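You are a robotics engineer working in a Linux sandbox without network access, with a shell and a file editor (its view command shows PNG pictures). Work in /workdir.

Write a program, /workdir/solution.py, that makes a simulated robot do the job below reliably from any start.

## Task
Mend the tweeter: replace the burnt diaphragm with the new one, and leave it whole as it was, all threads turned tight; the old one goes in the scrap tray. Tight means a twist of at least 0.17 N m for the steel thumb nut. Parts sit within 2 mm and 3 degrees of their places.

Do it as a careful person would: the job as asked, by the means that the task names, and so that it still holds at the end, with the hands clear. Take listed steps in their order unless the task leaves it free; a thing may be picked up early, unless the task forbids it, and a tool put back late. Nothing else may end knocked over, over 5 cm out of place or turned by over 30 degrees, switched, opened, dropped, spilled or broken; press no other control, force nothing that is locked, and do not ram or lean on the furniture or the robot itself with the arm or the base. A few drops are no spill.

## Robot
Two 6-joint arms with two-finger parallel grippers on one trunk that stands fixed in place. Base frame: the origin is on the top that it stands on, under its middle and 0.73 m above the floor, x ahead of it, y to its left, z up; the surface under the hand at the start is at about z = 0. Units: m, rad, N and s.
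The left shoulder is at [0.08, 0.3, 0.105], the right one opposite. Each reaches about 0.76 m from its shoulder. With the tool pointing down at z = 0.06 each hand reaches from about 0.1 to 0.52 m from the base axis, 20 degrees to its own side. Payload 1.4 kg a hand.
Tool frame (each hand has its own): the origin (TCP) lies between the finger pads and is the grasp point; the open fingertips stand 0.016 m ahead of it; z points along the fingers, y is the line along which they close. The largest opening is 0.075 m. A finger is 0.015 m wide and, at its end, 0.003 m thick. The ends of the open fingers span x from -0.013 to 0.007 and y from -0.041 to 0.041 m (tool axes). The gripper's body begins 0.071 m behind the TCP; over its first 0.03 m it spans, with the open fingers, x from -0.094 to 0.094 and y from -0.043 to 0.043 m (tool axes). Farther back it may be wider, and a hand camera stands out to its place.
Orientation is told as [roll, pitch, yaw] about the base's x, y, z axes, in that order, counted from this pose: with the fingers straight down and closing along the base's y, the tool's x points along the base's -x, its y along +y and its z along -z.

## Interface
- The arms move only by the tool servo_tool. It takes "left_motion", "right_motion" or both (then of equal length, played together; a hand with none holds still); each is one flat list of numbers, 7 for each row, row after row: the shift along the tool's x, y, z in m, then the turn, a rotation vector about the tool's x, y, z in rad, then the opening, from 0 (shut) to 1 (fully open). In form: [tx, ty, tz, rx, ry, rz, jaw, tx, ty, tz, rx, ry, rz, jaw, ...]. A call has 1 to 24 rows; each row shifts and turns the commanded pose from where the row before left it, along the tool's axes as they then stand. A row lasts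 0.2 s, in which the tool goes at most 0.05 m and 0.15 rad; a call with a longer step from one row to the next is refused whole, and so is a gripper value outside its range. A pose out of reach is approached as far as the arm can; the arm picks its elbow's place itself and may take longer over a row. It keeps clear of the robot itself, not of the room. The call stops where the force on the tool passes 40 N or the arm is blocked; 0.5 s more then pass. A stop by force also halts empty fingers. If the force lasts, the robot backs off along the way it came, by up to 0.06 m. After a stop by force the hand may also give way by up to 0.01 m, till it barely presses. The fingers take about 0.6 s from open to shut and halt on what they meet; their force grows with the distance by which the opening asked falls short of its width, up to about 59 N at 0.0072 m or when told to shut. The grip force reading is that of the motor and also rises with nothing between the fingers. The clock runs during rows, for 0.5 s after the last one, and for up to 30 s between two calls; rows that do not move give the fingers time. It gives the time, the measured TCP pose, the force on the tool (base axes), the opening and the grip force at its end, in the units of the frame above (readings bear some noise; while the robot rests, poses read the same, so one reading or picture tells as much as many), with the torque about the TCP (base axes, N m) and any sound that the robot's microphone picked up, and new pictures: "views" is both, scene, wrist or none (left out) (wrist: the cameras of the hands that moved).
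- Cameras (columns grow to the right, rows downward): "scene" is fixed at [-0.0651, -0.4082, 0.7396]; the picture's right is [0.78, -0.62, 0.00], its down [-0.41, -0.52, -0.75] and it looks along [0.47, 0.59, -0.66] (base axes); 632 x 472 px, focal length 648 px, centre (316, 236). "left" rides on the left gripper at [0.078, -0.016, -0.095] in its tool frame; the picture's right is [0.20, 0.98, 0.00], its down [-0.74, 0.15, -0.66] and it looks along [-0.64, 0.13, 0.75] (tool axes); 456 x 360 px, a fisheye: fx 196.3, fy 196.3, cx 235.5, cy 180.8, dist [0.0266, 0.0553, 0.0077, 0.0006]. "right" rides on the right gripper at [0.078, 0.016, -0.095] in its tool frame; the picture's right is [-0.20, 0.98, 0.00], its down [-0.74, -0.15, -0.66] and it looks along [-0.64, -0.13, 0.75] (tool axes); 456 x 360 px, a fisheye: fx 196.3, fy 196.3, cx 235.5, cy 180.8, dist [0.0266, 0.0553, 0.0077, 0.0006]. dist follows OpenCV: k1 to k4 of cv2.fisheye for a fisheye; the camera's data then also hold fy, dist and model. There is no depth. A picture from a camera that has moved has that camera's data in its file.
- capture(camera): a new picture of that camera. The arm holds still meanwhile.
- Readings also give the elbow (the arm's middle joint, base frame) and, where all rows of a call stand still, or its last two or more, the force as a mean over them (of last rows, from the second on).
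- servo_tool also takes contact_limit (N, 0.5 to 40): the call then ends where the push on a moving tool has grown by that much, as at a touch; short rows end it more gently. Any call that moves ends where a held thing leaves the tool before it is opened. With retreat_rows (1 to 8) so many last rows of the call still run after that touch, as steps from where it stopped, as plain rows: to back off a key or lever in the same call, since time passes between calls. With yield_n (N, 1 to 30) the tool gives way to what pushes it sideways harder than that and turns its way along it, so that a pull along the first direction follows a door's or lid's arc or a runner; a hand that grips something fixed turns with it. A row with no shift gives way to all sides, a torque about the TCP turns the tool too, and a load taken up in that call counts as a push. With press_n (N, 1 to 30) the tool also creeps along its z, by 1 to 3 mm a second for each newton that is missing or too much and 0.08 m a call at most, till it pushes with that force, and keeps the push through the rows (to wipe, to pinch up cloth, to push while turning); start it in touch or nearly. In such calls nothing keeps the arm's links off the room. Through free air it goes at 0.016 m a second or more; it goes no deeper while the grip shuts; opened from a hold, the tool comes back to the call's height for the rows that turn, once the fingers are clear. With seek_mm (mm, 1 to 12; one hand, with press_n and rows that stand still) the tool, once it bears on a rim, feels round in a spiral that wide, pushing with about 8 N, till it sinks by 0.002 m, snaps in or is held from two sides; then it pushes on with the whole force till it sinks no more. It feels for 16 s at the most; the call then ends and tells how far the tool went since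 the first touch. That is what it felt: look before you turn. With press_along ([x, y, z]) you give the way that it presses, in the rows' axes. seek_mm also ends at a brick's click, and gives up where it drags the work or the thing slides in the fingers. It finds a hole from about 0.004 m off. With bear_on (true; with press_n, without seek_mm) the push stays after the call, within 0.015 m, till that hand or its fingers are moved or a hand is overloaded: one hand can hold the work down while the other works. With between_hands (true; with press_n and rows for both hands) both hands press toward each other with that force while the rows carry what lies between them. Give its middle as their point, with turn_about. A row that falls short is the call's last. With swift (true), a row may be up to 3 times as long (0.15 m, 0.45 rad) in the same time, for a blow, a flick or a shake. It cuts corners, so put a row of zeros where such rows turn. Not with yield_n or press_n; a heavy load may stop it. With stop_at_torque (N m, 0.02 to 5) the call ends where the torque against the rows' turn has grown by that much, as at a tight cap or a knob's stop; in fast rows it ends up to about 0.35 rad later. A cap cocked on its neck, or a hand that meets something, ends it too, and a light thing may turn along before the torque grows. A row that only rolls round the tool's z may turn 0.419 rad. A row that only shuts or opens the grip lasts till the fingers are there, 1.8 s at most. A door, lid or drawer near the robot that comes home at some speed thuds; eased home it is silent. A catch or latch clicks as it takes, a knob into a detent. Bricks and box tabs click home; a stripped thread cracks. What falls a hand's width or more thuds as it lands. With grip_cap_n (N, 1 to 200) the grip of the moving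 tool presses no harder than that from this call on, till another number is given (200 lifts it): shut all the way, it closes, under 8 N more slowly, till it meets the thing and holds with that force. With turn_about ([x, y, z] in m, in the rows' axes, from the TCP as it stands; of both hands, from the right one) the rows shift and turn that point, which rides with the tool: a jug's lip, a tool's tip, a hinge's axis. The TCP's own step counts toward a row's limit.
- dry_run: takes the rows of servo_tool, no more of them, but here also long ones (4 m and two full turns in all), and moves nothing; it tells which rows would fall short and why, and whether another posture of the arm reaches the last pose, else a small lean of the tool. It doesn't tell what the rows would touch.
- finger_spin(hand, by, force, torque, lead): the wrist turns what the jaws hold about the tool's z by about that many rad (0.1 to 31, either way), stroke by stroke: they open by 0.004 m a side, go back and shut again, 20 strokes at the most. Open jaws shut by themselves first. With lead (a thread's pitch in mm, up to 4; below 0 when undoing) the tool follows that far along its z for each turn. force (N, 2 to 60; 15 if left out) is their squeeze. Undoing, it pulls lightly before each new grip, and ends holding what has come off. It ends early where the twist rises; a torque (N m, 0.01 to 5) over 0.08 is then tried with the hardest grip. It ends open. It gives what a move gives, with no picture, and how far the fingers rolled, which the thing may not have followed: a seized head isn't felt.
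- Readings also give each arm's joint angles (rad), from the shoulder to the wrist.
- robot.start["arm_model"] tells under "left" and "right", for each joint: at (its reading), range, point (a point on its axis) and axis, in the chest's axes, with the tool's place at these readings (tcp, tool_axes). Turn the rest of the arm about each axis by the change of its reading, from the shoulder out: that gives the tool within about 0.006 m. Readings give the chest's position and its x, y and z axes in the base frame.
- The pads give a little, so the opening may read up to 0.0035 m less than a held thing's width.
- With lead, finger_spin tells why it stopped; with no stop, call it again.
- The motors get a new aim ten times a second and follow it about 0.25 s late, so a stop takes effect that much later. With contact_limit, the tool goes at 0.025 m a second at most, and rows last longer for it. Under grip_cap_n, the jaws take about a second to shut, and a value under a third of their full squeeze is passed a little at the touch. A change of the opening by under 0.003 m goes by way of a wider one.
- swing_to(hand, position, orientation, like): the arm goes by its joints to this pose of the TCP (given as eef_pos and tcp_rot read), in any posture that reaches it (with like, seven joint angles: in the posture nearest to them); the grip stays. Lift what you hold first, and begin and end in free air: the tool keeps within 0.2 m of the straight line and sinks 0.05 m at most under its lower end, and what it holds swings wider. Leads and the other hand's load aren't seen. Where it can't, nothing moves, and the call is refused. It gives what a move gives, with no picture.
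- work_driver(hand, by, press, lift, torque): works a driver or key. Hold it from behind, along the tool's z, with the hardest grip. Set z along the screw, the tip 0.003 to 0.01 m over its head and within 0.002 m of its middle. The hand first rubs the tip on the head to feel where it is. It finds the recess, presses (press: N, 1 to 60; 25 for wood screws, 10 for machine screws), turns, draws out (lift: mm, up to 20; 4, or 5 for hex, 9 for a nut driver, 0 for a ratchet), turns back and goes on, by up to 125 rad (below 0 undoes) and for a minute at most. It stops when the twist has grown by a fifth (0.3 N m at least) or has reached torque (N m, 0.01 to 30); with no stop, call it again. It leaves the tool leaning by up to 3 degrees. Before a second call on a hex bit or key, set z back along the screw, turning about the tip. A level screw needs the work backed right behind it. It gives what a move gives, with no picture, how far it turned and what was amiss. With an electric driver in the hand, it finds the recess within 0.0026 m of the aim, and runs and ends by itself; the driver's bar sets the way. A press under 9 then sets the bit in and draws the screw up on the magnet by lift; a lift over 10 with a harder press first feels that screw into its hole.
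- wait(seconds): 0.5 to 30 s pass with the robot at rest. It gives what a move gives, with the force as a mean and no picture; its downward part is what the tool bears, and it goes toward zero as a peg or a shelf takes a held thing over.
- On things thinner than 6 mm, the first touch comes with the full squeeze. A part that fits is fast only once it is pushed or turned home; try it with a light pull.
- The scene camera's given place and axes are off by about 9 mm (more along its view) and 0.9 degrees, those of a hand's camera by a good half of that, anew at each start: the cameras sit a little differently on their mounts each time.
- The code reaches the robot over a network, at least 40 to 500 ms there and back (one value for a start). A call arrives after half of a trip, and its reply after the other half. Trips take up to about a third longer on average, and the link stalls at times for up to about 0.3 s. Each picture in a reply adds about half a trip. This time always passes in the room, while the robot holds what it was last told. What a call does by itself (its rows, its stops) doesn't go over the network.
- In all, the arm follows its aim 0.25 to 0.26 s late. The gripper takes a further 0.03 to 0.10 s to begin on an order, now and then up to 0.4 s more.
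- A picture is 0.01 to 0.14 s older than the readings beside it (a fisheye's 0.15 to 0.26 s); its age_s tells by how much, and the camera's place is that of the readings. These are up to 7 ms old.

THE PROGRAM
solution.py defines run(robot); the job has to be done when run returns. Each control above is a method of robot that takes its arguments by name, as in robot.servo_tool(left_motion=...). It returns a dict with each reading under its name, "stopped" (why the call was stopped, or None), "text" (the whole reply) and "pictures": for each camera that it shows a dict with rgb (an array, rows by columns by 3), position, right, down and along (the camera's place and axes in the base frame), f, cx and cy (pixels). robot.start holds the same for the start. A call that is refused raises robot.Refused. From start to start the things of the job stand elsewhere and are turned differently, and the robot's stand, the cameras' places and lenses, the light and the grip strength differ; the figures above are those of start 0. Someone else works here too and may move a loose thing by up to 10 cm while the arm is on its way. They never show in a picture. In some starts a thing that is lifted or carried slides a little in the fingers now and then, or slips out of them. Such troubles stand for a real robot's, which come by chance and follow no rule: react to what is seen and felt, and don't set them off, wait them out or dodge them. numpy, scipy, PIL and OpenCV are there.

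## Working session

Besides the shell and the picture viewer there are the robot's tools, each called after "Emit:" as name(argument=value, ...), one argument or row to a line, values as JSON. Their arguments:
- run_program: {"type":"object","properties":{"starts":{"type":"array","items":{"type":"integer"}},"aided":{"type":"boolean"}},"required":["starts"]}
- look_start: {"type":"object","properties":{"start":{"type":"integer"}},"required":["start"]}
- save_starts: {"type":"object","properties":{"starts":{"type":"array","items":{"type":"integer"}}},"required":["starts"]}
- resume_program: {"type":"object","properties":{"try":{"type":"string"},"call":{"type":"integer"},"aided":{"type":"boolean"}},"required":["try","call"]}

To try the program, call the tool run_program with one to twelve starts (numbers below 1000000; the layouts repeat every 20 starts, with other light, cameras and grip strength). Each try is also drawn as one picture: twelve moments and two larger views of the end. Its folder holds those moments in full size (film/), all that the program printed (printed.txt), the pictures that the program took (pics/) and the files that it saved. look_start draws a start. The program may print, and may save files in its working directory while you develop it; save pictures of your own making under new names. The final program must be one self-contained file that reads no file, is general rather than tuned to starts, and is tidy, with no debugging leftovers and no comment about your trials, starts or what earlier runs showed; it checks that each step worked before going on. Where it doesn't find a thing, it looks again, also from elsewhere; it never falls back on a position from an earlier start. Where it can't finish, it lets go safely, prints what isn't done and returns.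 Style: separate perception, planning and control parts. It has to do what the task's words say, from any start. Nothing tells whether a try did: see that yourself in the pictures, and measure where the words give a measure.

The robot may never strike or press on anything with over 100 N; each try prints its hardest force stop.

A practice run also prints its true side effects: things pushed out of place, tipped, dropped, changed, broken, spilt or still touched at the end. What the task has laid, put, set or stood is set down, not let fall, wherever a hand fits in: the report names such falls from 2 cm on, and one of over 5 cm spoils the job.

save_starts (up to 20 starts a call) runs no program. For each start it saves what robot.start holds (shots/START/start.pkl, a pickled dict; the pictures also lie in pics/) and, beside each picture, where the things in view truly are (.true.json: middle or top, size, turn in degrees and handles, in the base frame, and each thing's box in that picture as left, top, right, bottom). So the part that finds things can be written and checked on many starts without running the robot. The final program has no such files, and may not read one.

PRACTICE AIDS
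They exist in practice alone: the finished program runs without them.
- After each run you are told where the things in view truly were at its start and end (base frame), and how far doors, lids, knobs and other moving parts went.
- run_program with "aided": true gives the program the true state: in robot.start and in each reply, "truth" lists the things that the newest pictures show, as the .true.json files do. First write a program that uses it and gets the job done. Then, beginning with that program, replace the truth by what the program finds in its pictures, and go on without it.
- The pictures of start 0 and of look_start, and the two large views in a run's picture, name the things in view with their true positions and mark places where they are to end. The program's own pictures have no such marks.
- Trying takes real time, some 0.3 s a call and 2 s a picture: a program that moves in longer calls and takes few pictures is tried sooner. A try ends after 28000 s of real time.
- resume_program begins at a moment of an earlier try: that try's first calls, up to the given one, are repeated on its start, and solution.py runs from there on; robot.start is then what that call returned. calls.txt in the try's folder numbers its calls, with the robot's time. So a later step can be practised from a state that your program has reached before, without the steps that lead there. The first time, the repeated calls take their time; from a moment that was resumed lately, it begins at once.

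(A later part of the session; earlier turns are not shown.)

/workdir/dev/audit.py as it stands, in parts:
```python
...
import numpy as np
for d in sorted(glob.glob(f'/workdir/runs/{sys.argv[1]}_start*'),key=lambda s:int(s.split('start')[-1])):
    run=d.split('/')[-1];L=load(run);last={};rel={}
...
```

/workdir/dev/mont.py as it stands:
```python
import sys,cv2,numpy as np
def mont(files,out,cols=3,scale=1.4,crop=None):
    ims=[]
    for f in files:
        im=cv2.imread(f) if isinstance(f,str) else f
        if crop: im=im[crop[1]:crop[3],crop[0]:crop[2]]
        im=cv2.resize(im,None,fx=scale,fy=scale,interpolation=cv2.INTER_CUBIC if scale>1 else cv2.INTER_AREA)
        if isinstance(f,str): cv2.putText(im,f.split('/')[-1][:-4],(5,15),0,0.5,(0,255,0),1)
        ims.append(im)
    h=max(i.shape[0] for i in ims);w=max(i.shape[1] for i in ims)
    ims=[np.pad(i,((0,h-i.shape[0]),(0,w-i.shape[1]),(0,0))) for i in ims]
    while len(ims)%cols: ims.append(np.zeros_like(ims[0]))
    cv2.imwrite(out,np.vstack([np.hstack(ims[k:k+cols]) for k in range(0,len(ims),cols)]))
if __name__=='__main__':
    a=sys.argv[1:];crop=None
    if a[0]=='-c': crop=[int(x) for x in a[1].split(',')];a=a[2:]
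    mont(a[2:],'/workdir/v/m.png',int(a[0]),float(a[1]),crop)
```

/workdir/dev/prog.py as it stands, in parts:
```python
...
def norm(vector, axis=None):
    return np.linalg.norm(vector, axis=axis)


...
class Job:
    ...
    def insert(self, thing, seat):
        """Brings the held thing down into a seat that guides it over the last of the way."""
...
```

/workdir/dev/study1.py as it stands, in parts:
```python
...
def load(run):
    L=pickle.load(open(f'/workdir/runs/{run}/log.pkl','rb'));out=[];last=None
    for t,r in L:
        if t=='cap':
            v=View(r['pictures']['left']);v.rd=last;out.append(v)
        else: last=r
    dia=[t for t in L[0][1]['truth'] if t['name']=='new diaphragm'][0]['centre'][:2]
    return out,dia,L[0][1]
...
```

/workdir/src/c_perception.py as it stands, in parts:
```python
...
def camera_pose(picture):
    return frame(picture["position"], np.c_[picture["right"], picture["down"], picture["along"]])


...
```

View /workdir/runs/028_start155/film.png

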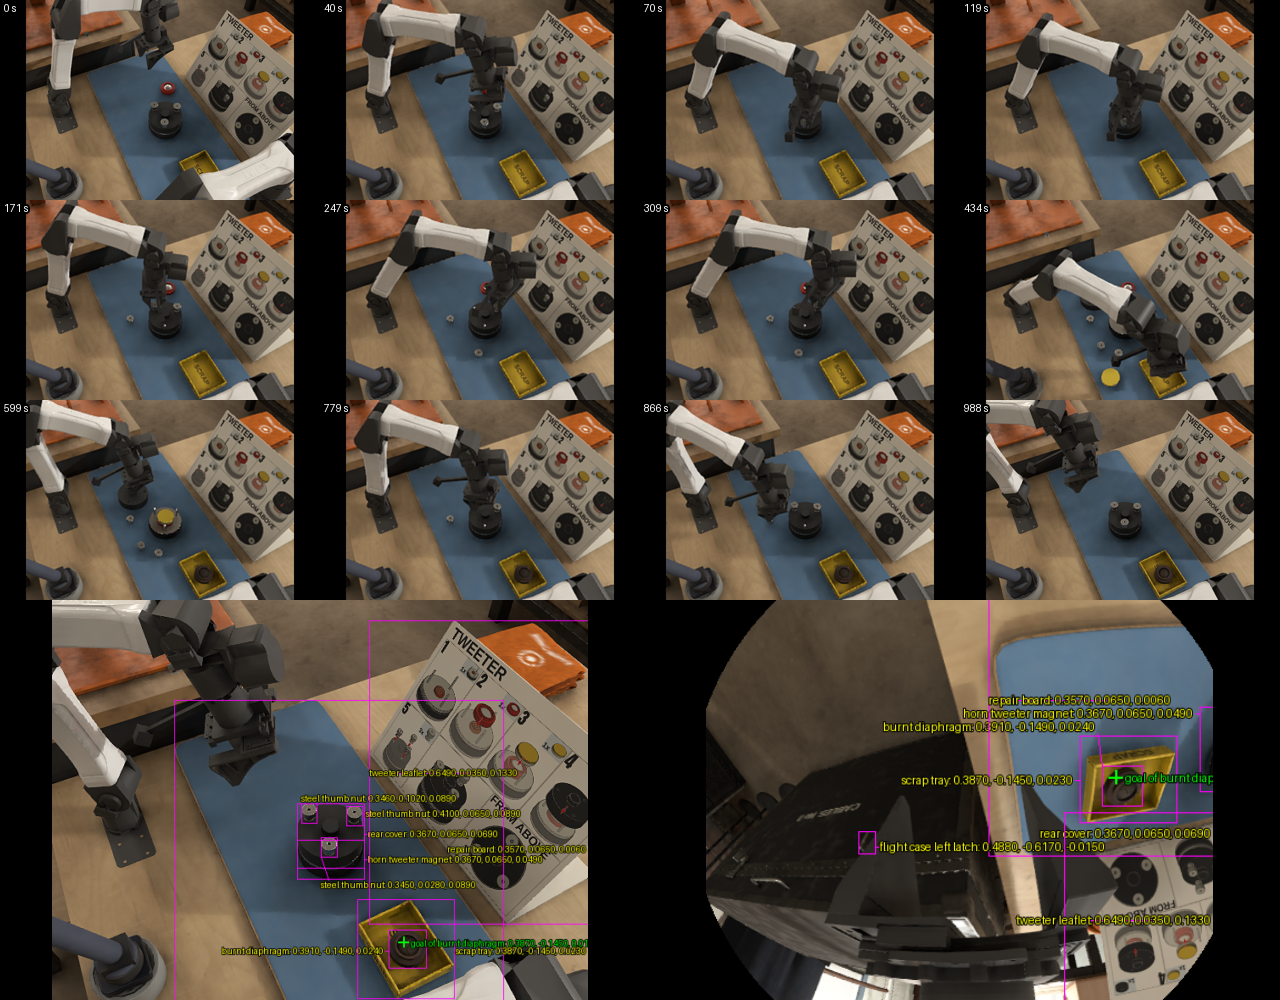

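```bash
cd /workdir; ls runs/028_start155 | head; ls runs/028_start155/pics | wc -l; head -5 runs/028_start155/calls.txt | cut -c1-250; tail -22 runs/028_start155/calls.txt | cut -c1-260; cat dev/upics.py
```

```text
calls.txt
film
film.png
pics
printed.txt
solution.py
250
1 1.4 s servo_tool
2 4.2 s servo_tool
3 4.3 s capture
4 7.0 s servo_tool
5 7.2 s capture
485 910.4 s servo_tool
486 914.8 s servo_tool
487 919.2 s servo_tool
488 923.5 s servo_tool
489 928.0 s servo_tool
490 932.3 s servo_tool
491 936.6 s servo_tool
492 940.7 s servo_tool
493 945.0 s servo_tool
494 949.4 s servo_tool
495 953.8 s servo_tool
496 958.1 s servo_tool
497 962.4 s servo_tool
498 966.7 s servo_tool
499 970.0 s servo_tool
500 977.3 s servo_tool
501 980.8 s servo_tool
502 982.0 s servo_tool
503 983.2 s servo_tool
504 984.9 s servo_tool
505 985.1 s capture
506 988.0 s servo_tool
"""upics.py RUN t0 t1 every [box=..] [cols=..]: hand pictures of an unaided run between two times"""
import sys,glob;sys.path.insert(0,'/workdir/dev')
import cv2,numpy as np
from mont import mont
run=sys.argv[1].replace('.','_start');t0,t1,ev=float(sys.argv[2]),float(sys.argv[3]),int(sys.argv[4]);box=(0,0,456,360);cols=5
for a in sys.argv[5:]:
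    if a.startswith('box='): box=[int(x) for x in a[4:].split(',')]
    if a.startswith('cols='): cols=int(a[5:])
caps=[(int(l.split()[0]),float(l.split()[1])) for l in open(f'/workdir/runs/{run}/calls.txt') if 'capture' in l]
files=sorted(glob.glob(f'/workdir/runs/{run}/pics/*_left.png'))[1:]
print(len(caps),len(files));o=[]
for (n,t),f in [(c,f) for c,f in zip(caps,files) if t0<=c[1]<=t1][::ev]:
    im=cv2.imread(f)[box[1]:box[3],box[0]:box[2]].astype(float);k=1500//cols/im.shape[1]
    im=cv2.resize((255*(im/255)**0.7).astype(np.uint8),None,fx=k,fy=k,interpolation=cv2.INTER_CUBIC);cv2.putText(im,f'#{n} {t:.0f}s',(5,15),0,0.5,(0,255,0),1);o.append(im)
print(len(o));mont(o,'/workdir/v/m.png',cols,1.0)
```

```bash
cd /workdir; cat > dev/inside.py <<'EOF'
"""inside.py RUN: for each try, the last hand pictures that show the new diaphragm and the cap in the tweeter"""
import sys,glob,json;sys.path.insert(0,'/workdir/dev')
import cv2,numpy as np
from mont import mont
o=[]
for d in sorted(glob.glob(f'/workdir/runs/{sys.argv[1]}_start*')):
    st=int(d.split('start')[-1]);m=np.array([0.317 if st%20==18 else 0.367,0.065,0.062]);last={}
    for f in sorted(glob.glob(d+'/pics/*_left.png')):
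        try: c=json.load(open(f[:-4]+'.json'))
        except Exception: continue
        v=m-np.array(c['position']);q=np.array([v@c['right'],v@c['down'],v@c['along']]);th=np.arctan2(np.hypot(*q[:2]),q[2])
        if th>0.9: continue
        p=np.array([c['cx'],c['cy']])+c['f']*th*q[:2]/np.hypot(*q[:2]);r=c['f']*0.075/np.linalg.norm(v)
        im=cv2.imread(f);crop=cv2.getRectSubPix(im,(int(2*r),int(2*r)),tuple(map(float,p)));crop=cv2.resize(crop,(240,240),interpolation=cv2.INTER_CUBIC)
        h=cv2.cvtColor(crop[60:180,60:180],cv2.COLOR_BGR2HSV);s=(h[...,1]>130)&(h[...,2]>50)
        ye=(s&(h[...,0]>17)&(h[...,0]<36)).mean();re=(s&((h[...,0]<6)|(h[...,0]>172))).mean()
        if ye>0.25: last['cap']=(f,crop)
        elif re>0.1 and ye<0.01 and 'cap2' not in last: last['new']=(f,crop)
    for k in ('new','cap'):
        f,crop=last.get(k,('none',np.zeros((240,240,3),np.uint8)));crop=(255*(crop/255)**0.75).astype(np.uint8)
        cv2.putText(crop,f"{st} {f.split('/')[-1][:3]}",(5,15),0,0.5,(0,255,0),1);o.append(crop)
mont(o,'/workdir/v/m.png',6,1.0)
EOF
ls runs/028_start155/pics | head -8; python3 dev/inside.py 028
```

```text
000_left.json
000_left.png
000_right.json
000_right.png
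000_scene.json
000_scene.png
003_left.json
003_left.png
```

View /workdir/v/m.png

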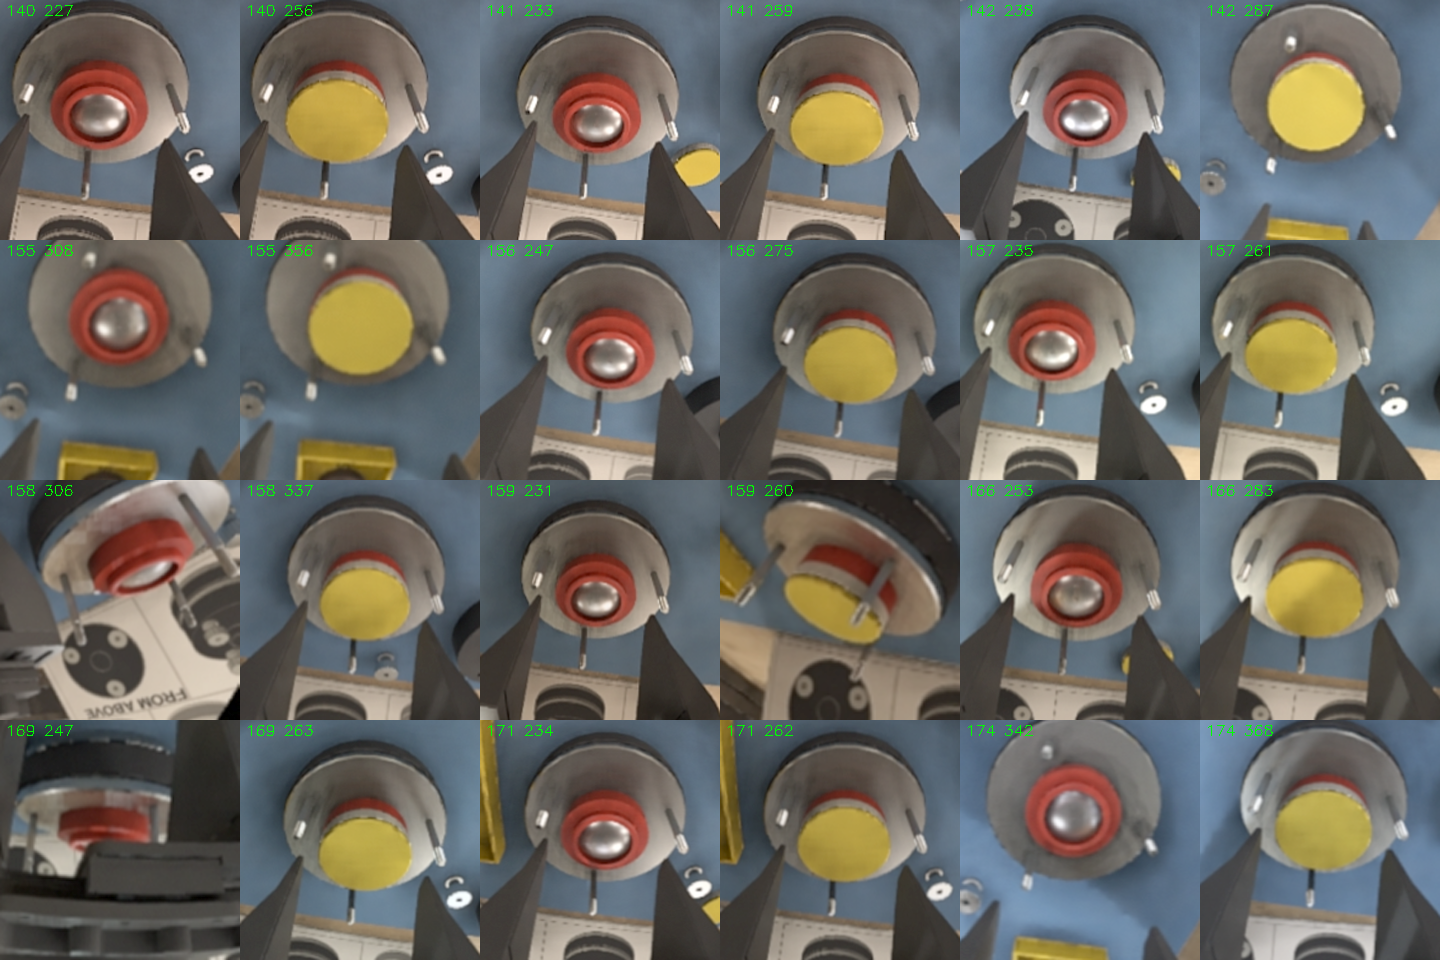

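Emit:
run_program(
  starts=[143,144,145,147,148,150,152,153,178,193,205,211],
)

```text
start 143: the program ran to its end; ended at 894 s after 391 calls; force stops 0; side effects: none; picture: runs/029_start143/film.png
truly, at the start (base frame, m): new diaphragm middle [0.323, 0.304, 0.02], turned -152.0 degrees; rear cover middle [0.367, 0.065, 0.069], turned -90.0 degrees; steel thumb nut middle [0.41, 0.065, 0.089], turned -90.0 degrees; steel thumb nut middle [0.346, 0.102, 0.089], turned -90.0 degrees; steel thumb nut middle [0.346, 0.028, 0.089], turned -90.0 degrees; scrap tray top [0.387, -0.145, 0.015], turned -90.0 degrees; scrap tray middle [0.387, -0.145, 0.023], turned -90.0 degrees; horn tweeter magnet middle [0.367, 0.065, 0.049], turned -90.0 degrees; repair board middle [0.357, 0.065, 0.006], turned -90.0 degrees; flight case left latch middle [0.488, -0.617, -0.015], turned to 0.0 degrees (shut 0.0, open 70.0); tweeter leaflet middle [0.65, 0.032, 0.133], turned -86.0 degrees
truly, at the end (base frame, m): rear cover middle [0.367, 0.065, 0.069], turned -91.0 degrees; steel thumb nut middle [0.41, 0.065, 0.089], turned -78.0 degrees; steel thumb nut middle [0.346, 0.102, 0.089], turned 137.0 degrees; steel thumb nut middle [0.346, 0.028, 0.089], turned -147.0 degrees; burnt diaphragm middle [0.391, -0.146, 0.024], turned -120.0 degrees; scrap tray top [0.387, -0.145, 0.015], turned -90.0 degrees; horn tweeter magnet middle [0.367, 0.065, 0.049], turned -90.0 degrees; repair board middle [0.357, 0.065, 0.006], turned -90.0 degrees; scrap tray middle [0.387, -0.145, 0.023], turned -90.0 degrees; flight case left latch middle [0.488, -0.617, -0.015], turned to 0.0 degrees (shut 0.0, open 70.0)
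truly, parts that move: flight case left latch turns from 0 (shut) to 70 (open) degrees: 0 at the start, 0 to 0 on the way, 0 at the end; cable reeler crank turns from 0 (shut) to 360 (open) degrees: 0 at the start, 0 to 0 on the way, 0 at the end
The tweeter is mended.

start 144: the program ran to its end; ended at 873 s after 431 calls; force stops 0; side effects: none; picture: runs/029_start144/film.png
truly, at the start (base frame, m): new diaphragm middle [0.289, 0.307, 0.02], turned 58.0 degrees; rear cover middle [0.367, 0.065, 0.069], turned -90.0 degrees; steel thumb nut middle [0.41, 0.065, 0.089], turned -90.0 degrees; steel thumb nut middle [0.346, 0.102, 0.089], turned -90.0 degrees; steel thumb nut middle [0.346, 0.028, 0.089], turned -90.0 degrees; scrap tray top [0.387, -0.145, 0.015], turned -90.0 degrees; scrap tray middle [0.387, -0.145, 0.023], turned -90.0 degrees; horn tweeter magnet middle [0.367, 0.065, 0.049], turned -90.0 degrees; repair board middle [0.357, 0.065, 0.006], turned -90.0 degrees; tweeter leaflet middle [0.648, 0.067, 0.133], turned -88.0 degrees; flight case left latch middle [0.488, -0.617, -0.015], turned to 0.0 degrees (shut 0.0, open 70.0); cable reeler crank middle [0.306, 0.68, 0.312], turned to 0.0 degrees (shut 0.0, open 360.0)
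truly, at the end (base frame, m): rear cover middle [0.367, 0.065, 0.069], turned -90.0 degrees; steel thumb nut middle [0.41, 0.065, 0.089], turned -169.0 degrees; steel thumb nut middle [0.346, 0.102, 0.089], turned -169.0 degrees; steel thumb nut middle [0.346, 0.028, 0.089], turned 100.0 degrees; burnt diaphragm middle [0.39, -0.146, 0.024], turned -105.0 degrees; scrap tray top [0.387, -0.145, 0.015], turned -90.0 degrees; horn tweeter magnet middle [0.367, 0.065, 0.049], turned -90.0 degrees; repair board middle [0.357, 0.065, 0.006], turned -90.0 degrees; scrap tray middle [0.387, -0.145, 0.023], turned -90.0 degrees; flight case left latch middle [0.488, -0.617, -0.015], turned to 0.0 degrees (shut 0.0, open 70.0); tweeter leaflet middle [0.648, 0.067, 0.133], turned -88.0 degrees
truly, parts that move: flight case left latch turns from 0 (shut) to 70 (open) degrees: 0 at the start, 0 to 0 on the way, 0 at the end; cable reeler crank turns from 0 (shut) to 360 (open) degrees: 0 at the start, 0 to 0 on the way, 0 at the end
damper cap: the damper cap is not where it was
thumb nut: it has slid in the fingers
The tweeter is mended.

start 145: the program ran to its end; ended at 888 s after 413 calls; force stops 0; side effects: none; picture: runs/029_start145/film.png
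truly, at the start (base frame, m): new diaphragm middle [0.444, 0.229, 0.02], turned -90.0 degrees; rear cover middle [0.367, 0.065, 0.069], turned -90.0 degrees; steel thumb nut middle [0.41, 0.065, 0.089], turned -90.0 degrees; steel thumb nut middle [0.346, 0.102, 0.089], turned -90.0 degrees; steel thumb nut middle [0.346, 0.028, 0.089], turned -90.0 degrees; scrap tray top [0.387, -0.145, 0.015], turned -90.0 degrees; scrap tray middle [0.387, -0.145, 0.023], turned -90.0 degrees; horn tweeter magnet middle [0.367, 0.065, 0.049], turned -90.0 degrees; repair board middle [0.357, 0.065, 0.006], turned -90.0 degrees; tweeter leaflet middle [0.653, 0.088, 0.133], turned -94.0 degrees; flight case left latch middle [0.488, -0.617, -0.015], turned to 0.0 degrees (shut 0.0, open 70.0); cable reeler crank middle [0.306, 0.68, 0.312], turned to 0.0 degrees (shut 0.0, open 360.0)
truly, at the end (base frame, m): rear cover middle [0.367, 0.065, 0.069], turned -90.0 degrees; steel thumb nut middle [0.41, 0.065, 0.089], turned 163.0 degrees; steel thumb nut middle [0.346, 0.102, 0.089], turned -77.0 degrees; steel thumb nut middle [0.346, 0.028, 0.089], turned 176.0 degrees; burnt diaphragm middle [0.39, -0.147, 0.024], turned -120.0 degrees; scrap tray top [0.387, -0.145, 0.015], turned -90.0 degrees; horn tweeter magnet middle [0.367, 0.065, 0.049], turned -90.0 degrees; scrap tray middle [0.387, -0.145, 0.023], turned -90.0 degrees; repair board middle [0.357, 0.065, 0.006], turned -90.0 degrees; flight case left latch middle [0.488, -0.617, -0.015], turned to 0.0 degrees (shut 0.0, open 70.0); tweeter leaflet middle [0.653, 0.088, 0.133], turned -94.0 degrees
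truly, parts that move: flight case left latch turns from 0 (shut) to 70 (open) degrees: 0 at the start, 0 to 0 on the way, 0 at the end; cable reeler crank turns from 0 (shut) to 360 (open) degrees: 0 at the start, 0 to 0 on the way, 0 at the end
thumb nut: the thumb nut is not where it was
The tweeter is mended.

start 147: the program ran to its end; ended at 942 s after 400 calls; force stops 0; side effects: none; picture: runs/029_start147/film.png
truly, at the start (base frame, m): new diaphragm middle [0.444, 0.231, 0.02], turned 12.0 degrees; rear cover middle [0.367, 0.065, 0.069], turned -90.0 degrees; steel thumb nut middle [0.41, 0.065, 0.089], turned -90.0 degrees; steel thumb nut middle [0.346, 0.102, 0.089], turned -90.0 degrees; steel thumb nut middle [0.346, 0.028, 0.089], turned -90.0 degrees; scrap tray top [0.387, -0.145, 0.015], turned -90.0 degrees; scrap tray middle [0.387, -0.145, 0.023], turned -90.0 degrees; horn tweeter magnet middle [0.367, 0.065, 0.049], turned -90.0 degrees; repair board middle [0.357, 0.065, 0.006], turned -90.0 degrees; flight case left latch middle [0.488, -0.617, -0.015], turned to 0.0 degrees (shut 0.0, open 70.0); tweeter leaflet middle [0.641, 0.0, 0.133], turned -88.0 degrees
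truly, at the end (base frame, m): rear cover middle [0.367, 0.064, 0.069], turned -90.0 degrees; steel thumb nut middle [0.41, 0.065, 0.089], turned 162.0 degrees; steel thumb nut middle [0.346, 0.102, 0.089], turned 129.0 degrees; steel thumb nut middle [0.346, 0.028, 0.089], turned -110.0 degrees; burnt diaphragm middle [0.39, -0.148, 0.024], turned -121.0 degrees; scrap tray top [0.387, -0.145, 0.015], turned -90.0 degrees; horn tweeter magnet middle [0.367, 0.065, 0.049], turned -90.0 degrees; repair board middle [0.357, 0.065, 0.006], turned -90.0 degrees; scrap tray middle [0.387, -0.145, 0.023], turned -90.0 degrees; flight case left latch middle [0.488, -0.617, -0.015], turned to 0.0 degrees (shut 0.0, open 70.0)
truly, parts that move: flight case left latch turns from 0 (shut) to 70 (open) degrees: 0 at the start, 0 to 0 on the way, 0 at the end
new diaphragm: it has slid in the fingers
The tweeter is mended.

start 148: the program ran to its end; ended at 877 s after 416 calls; force stops 0; side effects: none; picture: runs/029_start148/film.png
truly, at the start (base frame, m): new diaphragm middle [0.282, 0.272, 0.02], turned 47.0 degrees; rear cover middle [0.367, 0.065, 0.069], turned -90.0 degrees; steel thumb nut middle [0.41, 0.065, 0.089], turned -90.0 degrees; steel thumb nut middle [0.346, 0.102, 0.089], turned -90.0 degrees; steel thumb nut middle [0.346, 0.028, 0.089], turned -90.0 degrees; scrap tray top [0.387, -0.145, 0.015], turned -90.0 degrees; scrap tray middle [0.387, -0.145, 0.023], turned -90.0 degrees; horn tweeter magnet middle [0.367, 0.065, 0.049], turned -90.0 degrees; repair board middle [0.357, 0.065, 0.006], turned -90.0 degrees; tweeter leaflet middle [0.641, 0.103, 0.133], turned -92.0 degrees; flight case left latch middle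 [0.488, -0.617, -0.015], turned to 0.0 degrees (shut 0.0, open 70.0); cable reeler crank middle [0.306, 0.68, 0.312], turned to 0.0 degrees (shut 0.0, open 360.0)
truly, at the end (base frame, m): rear cover middle [0.367, 0.065, 0.069], turned -91.0 degrees; steel thumb nut middle [0.41, 0.065, 0.089], turned -77.0 degrees; steel thumb nut middle [0.346, 0.102, 0.089], turned 102.0 degrees; steel thumb nut middle [0.345, 0.028, 0.089], turned -144.0 degrees; burnt diaphragm middle [0.385, -0.146, 0.024], turned -121.0 degrees; scrap tray top [0.387, -0.145, 0.015], turned -90.0 degrees; horn tweeter magnet middle [0.367, 0.065, 0.049], turned -90.0 degrees; scrap tray middle [0.387, -0.145, 0.023], turned -90.0 degrees; repair board middle [0.357, 0.065, 0.006], turned -90.0 degrees; flight case left latch middle [0.488, -0.617, -0.015], turned to 0.0 degrees (shut 0.0, open 70.0); tweeter leaflet middle [0.641, 0.103, 0.133], turned -92.0 degrees
truly, parts that move: flight case left latch turns from 0 (shut) to 70 (open) degrees: 0 at the start, 0 to 0 on the way, 0 at the end; cable reeler crank turns from 0 (shut) to 360 (open) degrees: 0 at the start, 0 to 0 on the way, 0 at the end
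damper cap: it slipped from the fingers
The tweeter is mended.

start 150: the program ran to its end; ended at 1006 s after 451 calls; force stops 0; side effects: none; picture: runs/029_start150/film.png
truly, at the start (base frame, m): new diaphragm middle [0.432, 0.174, 0.02], turned 45.0 degrees; rear cover middle [0.367, 0.065, 0.069], turned -90.0 degrees; steel thumb nut middle [0.41, 0.065, 0.089], turned -90.0 degrees; steel thumb nut middle [0.346, 0.102, 0.089], turned -90.0 degrees; steel thumb nut middle [0.346, 0.028, 0.089], turned -90.0 degrees; scrap tray top [0.36, -0.068, 0.015], turned -173.0 degrees; horn tweeter magnet middle [0.367, 0.065, 0.049], turned -90.0 degrees; scrap tray middle [0.36, -0.068, 0.023], turned -173.0 degrees; repair board middle [0.357, 0.065, 0.006], turned -90.0 degrees; tweeter leaflet middle [0.638, 0.132, 0.133], turned -91.0 degrees; flight case left latch middle [0.488, -0.617, -0.015], turned to 0.0 degrees (shut 0.0, open 70.0); cable reeler crank middle [0.306, 0.68, 0.312], turned to 0.0 degrees (shut 0.0, open 360.0)
truly, at the end (base frame, m): rear cover middle [0.367, 0.065, 0.069], turned -90.0 degrees; steel thumb nut middle [0.41, 0.065, 0.089], turned -153.0 degrees; steel thumb nut middle [0.345, 0.102, 0.089], turned 134.0 degrees; steel thumb nut middle [0.345, 0.028, 0.089], turned -174.0 degrees; burnt diaphragm middle [0.358, -0.067, 0.024], turned -165.0 degrees; scrap tray top [0.36, -0.068, 0.015], turned -173.0 degrees; horn tweeter magnet middle [0.367, 0.065, 0.049], turned -90.0 degrees; repair board middle [0.357, 0.065, 0.006], turned -90.0 degrees; scrap tray middle [0.36, -0.068, 0.023], turned -173.0 degrees; flight case left latch middle [0.488, -0.617, -0.015], turned to 0.0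 degrees (shut 0.0, open 70.0); tweeter leaflet middle [0.638, 0.132, 0.133], turned -91.0 degrees
truly, parts that move: flight case left latch turns from 0 (shut) to 70 (open) degrees: 0 at the start, 0 to 0 on the way, 0 at the end; cable reeler crank turns from 0 (shut) to 360 (open) degrees: 0 at the start, 0 to 0 on the way, 0 at the end
new diaphragm: the new diaphragm is not where it was
damper cap: it has slid in the fingers
thumb nut: it slipped from the fingers
The tweeter is mended.

start 152: the program ran to its end; ended at 946 s after 425 calls; force stops 0; side effects: none; picture: runs/029_start152/film.png
truly, at the start (base frame, m): new diaphragm middle [0.45, 0.185, 0.02], turned -172.0 degrees; rear cover middle [0.367, 0.065, 0.069], turned -90.0 degrees; steel thumb nut middle [0.41, 0.065, 0.089], turned -90.0 degrees; steel thumb nut middle [0.346, 0.102, 0.089], turned -90.0 degrees; steel thumb nut middle [0.346, 0.028, 0.089], turned -90.0 degrees; scrap tray top [0.387, -0.145, 0.015], turned -90.0 degrees; scrap tray middle [0.387, -0.145, 0.023], turned -90.0 degrees; horn tweeter magnet middle [0.367, 0.065, 0.049], turned -90.0 degrees; repair board middle [0.357, 0.065, 0.006], turned -90.0 degrees; tweeter leaflet middle [0.646, 0.04, 0.133], turned -91.0 degrees; flight case left latch middle [0.488, -0.617, -0.015], turned to 0.0 degrees (shut 0.0, open 70.0); cable reeler crank middle [0.306, 0.68, 0.312], turned to 0.0 degrees (shut 0.0, open 360.0)
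truly, at the end (base frame, m): rear cover middle [0.366, 0.064, 0.069], turned -91.0 degrees; steel thumb nut middle [0.41, 0.064, 0.089], turned -107.0 degrees; steel thumb nut middle [0.346, 0.102, 0.089], turned 146.0 degrees; steel thumb nut middle [0.345, 0.027, 0.089], turned -113.0 degrees; burnt diaphragm middle [0.382, -0.147, 0.024], turned -90.0 degrees; scrap tray top [0.387, -0.145, 0.015], turned -90.0 degrees; horn tweeter magnet middle [0.367, 0.064, 0.049], turned -90.0 degrees; scrap tray middle [0.387, -0.145, 0.023], turned -90.0 degrees; repair board middle [0.357, 0.065, 0.006], turned -90.0 degrees; flight case left latch middle [0.488, -0.617, -0.015], turned to 0.0 degrees (shut 0.0, open 70.0); tweeter leaflet middle [0.646, 0.04, 0.133], turned -91.0 degrees
truly, parts that move: flight case left latch turns from 0 (shut) to 70 (open) degrees: 0 at the start, 0 to 0 on the way, 0 at the end; cable reeler crank turns from 0 (shut) to 360 (open) degrees: 0 at the start, 0 to 0 on the way, 0 at the end
thumb nut: it slipped from the fingers
The tweeter is mended.

start 153: the program ran to its end; ended at 803 s after 427 calls; force stops 0; side effects: none; picture: runs/029_start153/film.png
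truly, at the start (base frame, m): new diaphragm middle [0.406, 0.217, 0.02], turned -97.0 degrees; rear cover middle [0.367, 0.065, 0.069], turned -90.0 degrees; steel thumb nut middle [0.41, 0.065, 0.089], turned -90.0 degrees; steel thumb nut middle [0.346, 0.102, 0.089], turned -90.0 degrees; steel thumb nut middle [0.346, 0.028, 0.089], turned -90.0 degrees; scrap tray top [0.387, -0.145, 0.015], turned -90.0 degrees; scrap tray middle [0.387, -0.145, 0.023], turned -90.0 degrees; horn tweeter magnet middle [0.367, 0.065, 0.049], turned -90.0 degrees; repair board middle [0.357, 0.065, 0.006], turned -90.0 degrees; tweeter leaflet middle [0.649, 0.06, 0.133], turned -93.0 degrees; flight case left latch middle [0.488, -0.617, -0.015], turned to 0.0 degrees (shut 0.0, open 70.0)
truly, at the end (base frame, m): rear cover middle [0.367, 0.065, 0.069], turned -90.0 degrees; steel thumb nut middle [0.41, 0.065, 0.089], turned -169.0 degrees; steel thumb nut middle [0.346, 0.102, 0.089], turned 130.0 degrees; steel thumb nut middle [0.346, 0.028, 0.089], turned -111.0 degrees; burnt diaphragm middle [0.388, -0.143, 0.024], turned -121.0 degrees; scrap tray top [0.387, -0.145, 0.015], turned -90.0 degrees; horn tweeter magnet middle [0.367, 0.065, 0.049], turned -90.0 degrees; repair board middle [0.357, 0.065, 0.006], turned -90.0 degrees; scrap tray middle [0.387, -0.145, 0.023], turned -90.0 degrees; flight case left latch middle [0.488, -0.617, -0.015], turned to 0.0 degrees (shut 0.0, open 70.0); tweeter leaflet middle [0.649, 0.06, 0.133], turned -93.0 degrees
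truly, parts that move: flight case left latch turns from 0 (shut) to 70 (open) degrees: 0 at the start, 0 to 0 on the way, 0 at the end
thumb nut: the thumb nut is not where it was
The tweeter is mended.

start 178: the program ran to its end; ended at 855 s after 402 calls; force stops 0; side effects: none; picture: runs/029_start178/film.png
truly, at the start (base frame, m): new diaphragm middle [0.248, 0.304, 0.02], turned -129.0 degrees; rear cover middle [0.317, 0.065, 0.069], turned -90.0 degrees; steel thumb nut middle [0.36, 0.065, 0.089], turned -90.0 degrees; steel thumb nut middle [0.296, 0.102, 0.089], turned -90.0 degrees; steel thumb nut middle [0.296, 0.028, 0.089], turned -90.0 degrees; scrap tray top [0.337, -0.145, 0.015], turned -90.0 degrees; scrap tray middle [0.337, -0.145, 0.023], turned -90.0 degrees; horn tweeter magnet middle [0.317, 0.065, 0.049], turned -90.0 degrees; repair board middle [0.307, 0.065, 0.006], turned -90.0 degrees; tweeter leaflet middle [0.596, 0.036, 0.133], turned -91.0 degrees; flight case left latch middle [0.438, -0.617, -0.015], turned to 0.0 degrees (shut 0.0, open 70.0)
truly, at the end (base frame, m): rear cover middle [0.317, 0.065, 0.069], turned -91.0 degrees; steel thumb nut middle [0.36, 0.065, 0.089], turned -94.0 degrees; steel thumb nut middle [0.296, 0.102, 0.089], turned -61.0 degrees; steel thumb nut middle [0.295, 0.028, 0.089], turned -90.0 degrees; burnt diaphragm middle [0.336, -0.145, 0.024], turned -120.0 degrees; scrap tray top [0.337, -0.145, 0.015], turned -90.0 degrees; horn tweeter magnet middle [0.317, 0.065, 0.049], turned -90.0 degrees; repair board middle [0.307, 0.065, 0.006], turned -90.0 degrees; scrap tray middle [0.337, -0.145, 0.023], turned -90.0 degrees; flight case left latch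 middle [0.438, -0.617, -0.015], turned to 0.0 degrees (shut 0.0, open 70.0); tweeter leaflet middle [0.596, 0.036, 0.133], turned -91.0 degrees
truly, parts that move: flight case left latch turns from 0 (shut) to 70 (open) degrees: 0 at the start, 0 to 0 on the way, 0 at the end; cable reeler crank turns from 0 (shut) to 360 (open) degrees: 0 at the start, 0 to 0 on the way, 0 at the end
The tweeter is mended.

start 193: the program ran to its end; ended at 766 s after 404 calls; force stops 0; side effects: none; picture: runs/029_start193/film.png
truly, at the start (base frame, m): new diaphragm middle [0.406, 0.217, 0.02], turned -97.0 degrees; rear cover middle [0.367, 0.065, 0.069], turned -90.0 degrees; steel thumb nut middle [0.41, 0.065, 0.089], turned -90.0 degrees; steel thumb nut middle [0.346, 0.102, 0.089], turned -90.0 degrees; steel thumb nut middle [0.346, 0.028, 0.089], turned -90.0 degrees; scrap tray top [0.387, -0.145, 0.015], turned -90.0 degrees; scrap tray middle [0.387, -0.145, 0.023], turned -90.0 degrees; horn tweeter magnet middle [0.367, 0.065, 0.049], turned -90.0 degrees; repair board middle [0.357, 0.065, 0.006], turned -90.0 degrees; tweeter leaflet middle [0.649, 0.06, 0.133], turned -93.0 degrees; flight case left latch middle [0.488, -0.617, -0.015], turned to 0.0 degrees (shut 0.0, open 70.0); cable reeler crank middle [0.306, 0.68, 0.312], turned to 0.0 degrees (shut 0.0, open 360.0)
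truly, at the end (base frame, m): rear cover middle [0.367, 0.065, 0.069], turned -90.0 degrees; steel thumb nut middle [0.41, 0.065, 0.089], turned -167.0 degrees; steel thumb nut middle [0.346, 0.102, 0.089], turned 147.0 degrees; steel thumb nut middle [0.345, 0.028, 0.089], turned -101.0 degrees; burnt diaphragm middle [0.384, -0.146, 0.024], turned -121.0 degrees; scrap tray top [0.387, -0.145, 0.015], turned -90.0 degrees; horn tweeter magnet middle [0.367, 0.065, 0.049], turned -90.0 degrees; scrap tray middle [0.387, -0.145, 0.023], turned -90.0 degrees; repair board middle [0.357, 0.065, 0.006], turned -90.0 degrees; flight case left latch middle [0.488, -0.617, -0.015], turned to 0.0 degrees (shut 0.0, open 70.0)
truly, parts that move: flight case left latch turns from 0 (shut) to 70 (open) degrees: 0 at the start, 0 to 0 on the way, 0 at the end; cable reeler crank turns from 0 (shut) to 360 (open) degrees: 0 at the start, 0 to 0 on the way, 0 at the end
rear cover: it slipped from the fingers
The tweeter is mended.

start 205: the program ran to its end; ended at 749 s after 387 calls; force stops 0; side effects: none; picture: runs/029_start205/film.png
truly, at the start (base frame, m): new diaphragm middle [0.444, 0.229, 0.02], turned -90.0 degrees; rear cover middle [0.367, 0.065, 0.069], turned -90.0 degrees; steel thumb nut middle [0.41, 0.065, 0.089], turned -90.0 degrees; steel thumb nut middle [0.346, 0.102, 0.089], turned -90.0 degrees; steel thumb nut middle [0.346, 0.028, 0.089], turned -90.0 degrees; scrap tray top [0.387, -0.145, 0.015], turned -90.0 degrees; scrap tray middle [0.387, -0.145, 0.023], turned -90.0 degrees; horn tweeter magnet middle [0.367, 0.065, 0.049], turned -90.0 degrees; repair board middle [0.357, 0.065, 0.006], turned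 -90.0 degrees; tweeter leaflet middle [0.653, 0.088, 0.133], turned -94.0 degrees; flight case left latch middle [0.488, -0.617, -0.015], turned to 0.0 degrees (shut 0.0, open 70.0); cable reeler crank middle [0.306, 0.68, 0.312], turned to 0.0 degrees (shut 0.0, open 360.0)
truly, at the end (base frame, m): rear cover middle [0.367, 0.065, 0.069], turned -90.0 degrees; steel thumb nut middle [0.411, 0.065, 0.089], turned 163.0 degrees; steel thumb nut middle [0.346, 0.102, 0.089], turned 132.0 degrees; steel thumb nut middle [0.346, 0.028, 0.089], turned -111.0 degrees; burnt diaphragm middle [0.392, -0.151, 0.024], turned -120.0 degrees; scrap tray top [0.387, -0.145, 0.015], turned -90.0 degrees; horn tweeter magnet middle [0.368, 0.065, 0.049], turned -90.0 degrees; scrap tray middle [0.387, -0.145, 0.023], turned -90.0 degrees; repair board middle [0.357, 0.065, 0.006], turned -90.0 degrees; flight case left latch middle [0.488, -0.617, -0.015], turned to 0.0 degrees (shut 0.0, open 70.0); tweeter leaflet middle [0.653, 0.088, 0.133], turned -94.0 degrees
truly, parts that move: flight case left latch turns from 0 (shut) to 70 (open) degrees: 0 at the start, 0 to 0 on the way, 0 at the end; cable reeler crank turns from 0 (shut) to 360 (open) degrees: 0 at the start, 0 to 0 on the way, 0 at the end
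The tweeter is mended.

start 211: the program ran to its end; ended at 780 s after 411 calls; force stops 0; side effects: none; picture: runs/029_start211/film.png
truly, at the start (base frame, m): new diaphragm middle [0.359, 0.278, 0.02], turned 99.0 degrees; rear cover middle [0.367, 0.065, 0.069], turned -90.0 degrees; steel thumb nut middle [0.41, 0.065, 0.089], turned -90.0 degrees; steel thumb nut middle [0.346, 0.102, 0.089], turned -90.0 degrees; steel thumb nut middle [0.346, 0.028, 0.089], turned -90.0 degrees; scrap tray top [0.372, -0.068, 0.015], turned 2.0 degrees; horn tweeter magnet middle [0.367, 0.065, 0.049], turned -90.0 degrees; scrap tray middle [0.372, -0.068, 0.023], turned 2.0 degrees; repair board middle [0.357, 0.065, 0.006], turned -90.0 degrees; tweeter leaflet middle [0.641, 0.075, 0.133], turned -90.0 degrees; flight case left latch middle [0.488, -0.617, -0.015], turned to 0.0 degrees (shut 0.0, open 70.0); cable reeler crank middle [0.306, 0.68, 0.312], turned to 0.0 degrees (shut 0.0, open 360.0)
truly, at the end (base frame, m): rear cover middle [0.367, 0.065, 0.069], turned -90.0 degrees; steel thumb nut middle [0.41, 0.065, 0.089], turned -111.0 degrees; steel thumb nut middle [0.346, 0.102, 0.089], turned -167.0 degrees; steel thumb nut middle [0.345, 0.028, 0.089], turned -92.0 degrees; burnt diaphragm middle [0.372, -0.07, 0.024], turned 165.0 degrees; scrap tray top [0.372, -0.068, 0.015], turned 2.0 degrees; horn tweeter magnet middle [0.367, 0.065, 0.049], turned -90.0 degrees; repair board middle [0.357, 0.065, 0.006], turned -90.0 degrees; scrap tray middle [0.372, -0.068, 0.023], turned 2.0 degrees; flight case left latch middle [0.488, -0.617, -0.015], turned to 0.0 degrees (shut 0.0, open 70.0); tweeter leaflet middle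 [0.641, 0.075, 0.133], turned -90.0 degrees
truly, parts that move: flight case left latch turns from 0 (shut) to 70 (open) degrees: 0 at the start, 0 to 0 on the way, 0 at the end; cable reeler crank turns from 0 (shut) to 360 (open) degrees: 0 at the start, 0 to 0 on the way, 0 at the end
damper cap: it has slid in the fingers
The tweeter is mended.
```

```bash
cd /workdir; python3 dev/inside.py 029; for k in "slipped" "slid in" "not where it was" "does not sit" "slant"; do echo "$k: $(cat runs/02[89]_*/printed.txt | grep -c "$k") in $(grep -l "$k" runs/02[89]_*/printed.txt | wc -l) tries"; done; cat runs/02[89]_*/printed.txt | sort | uniq -c; cmp solution.py runs/029_start211/solution.py && echo same
```

```text
slipped: 9 in 8 tries
slid in: 8 in 7 tries
not where it was: 7 in 7 tries
does not sit: 1 in 1 tries
slant: 1 in 1 tries
     24 The tweeter is mended.
      1 damper cap: it could only be taken at a slant
      1 damper cap: it does not sit in its place
      4 damper cap: it has slid in the fingers
      1 damper cap: it slipped from the fingers
      2 damper cap: the damper cap is not where it was
      1 new diaphragm: it has slid in the fingers
      1 new diaphragm: the new diaphragm is not where it was
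      1 rear cover: it has slid in the fingers
      4 rear cover: it slipped from the fingers
      2 thumb nut: it has slid in the fingers
      4 thumb nut: it slipped from the fingers
      4 thumb nut: the thumb nut is not where it was
same
```

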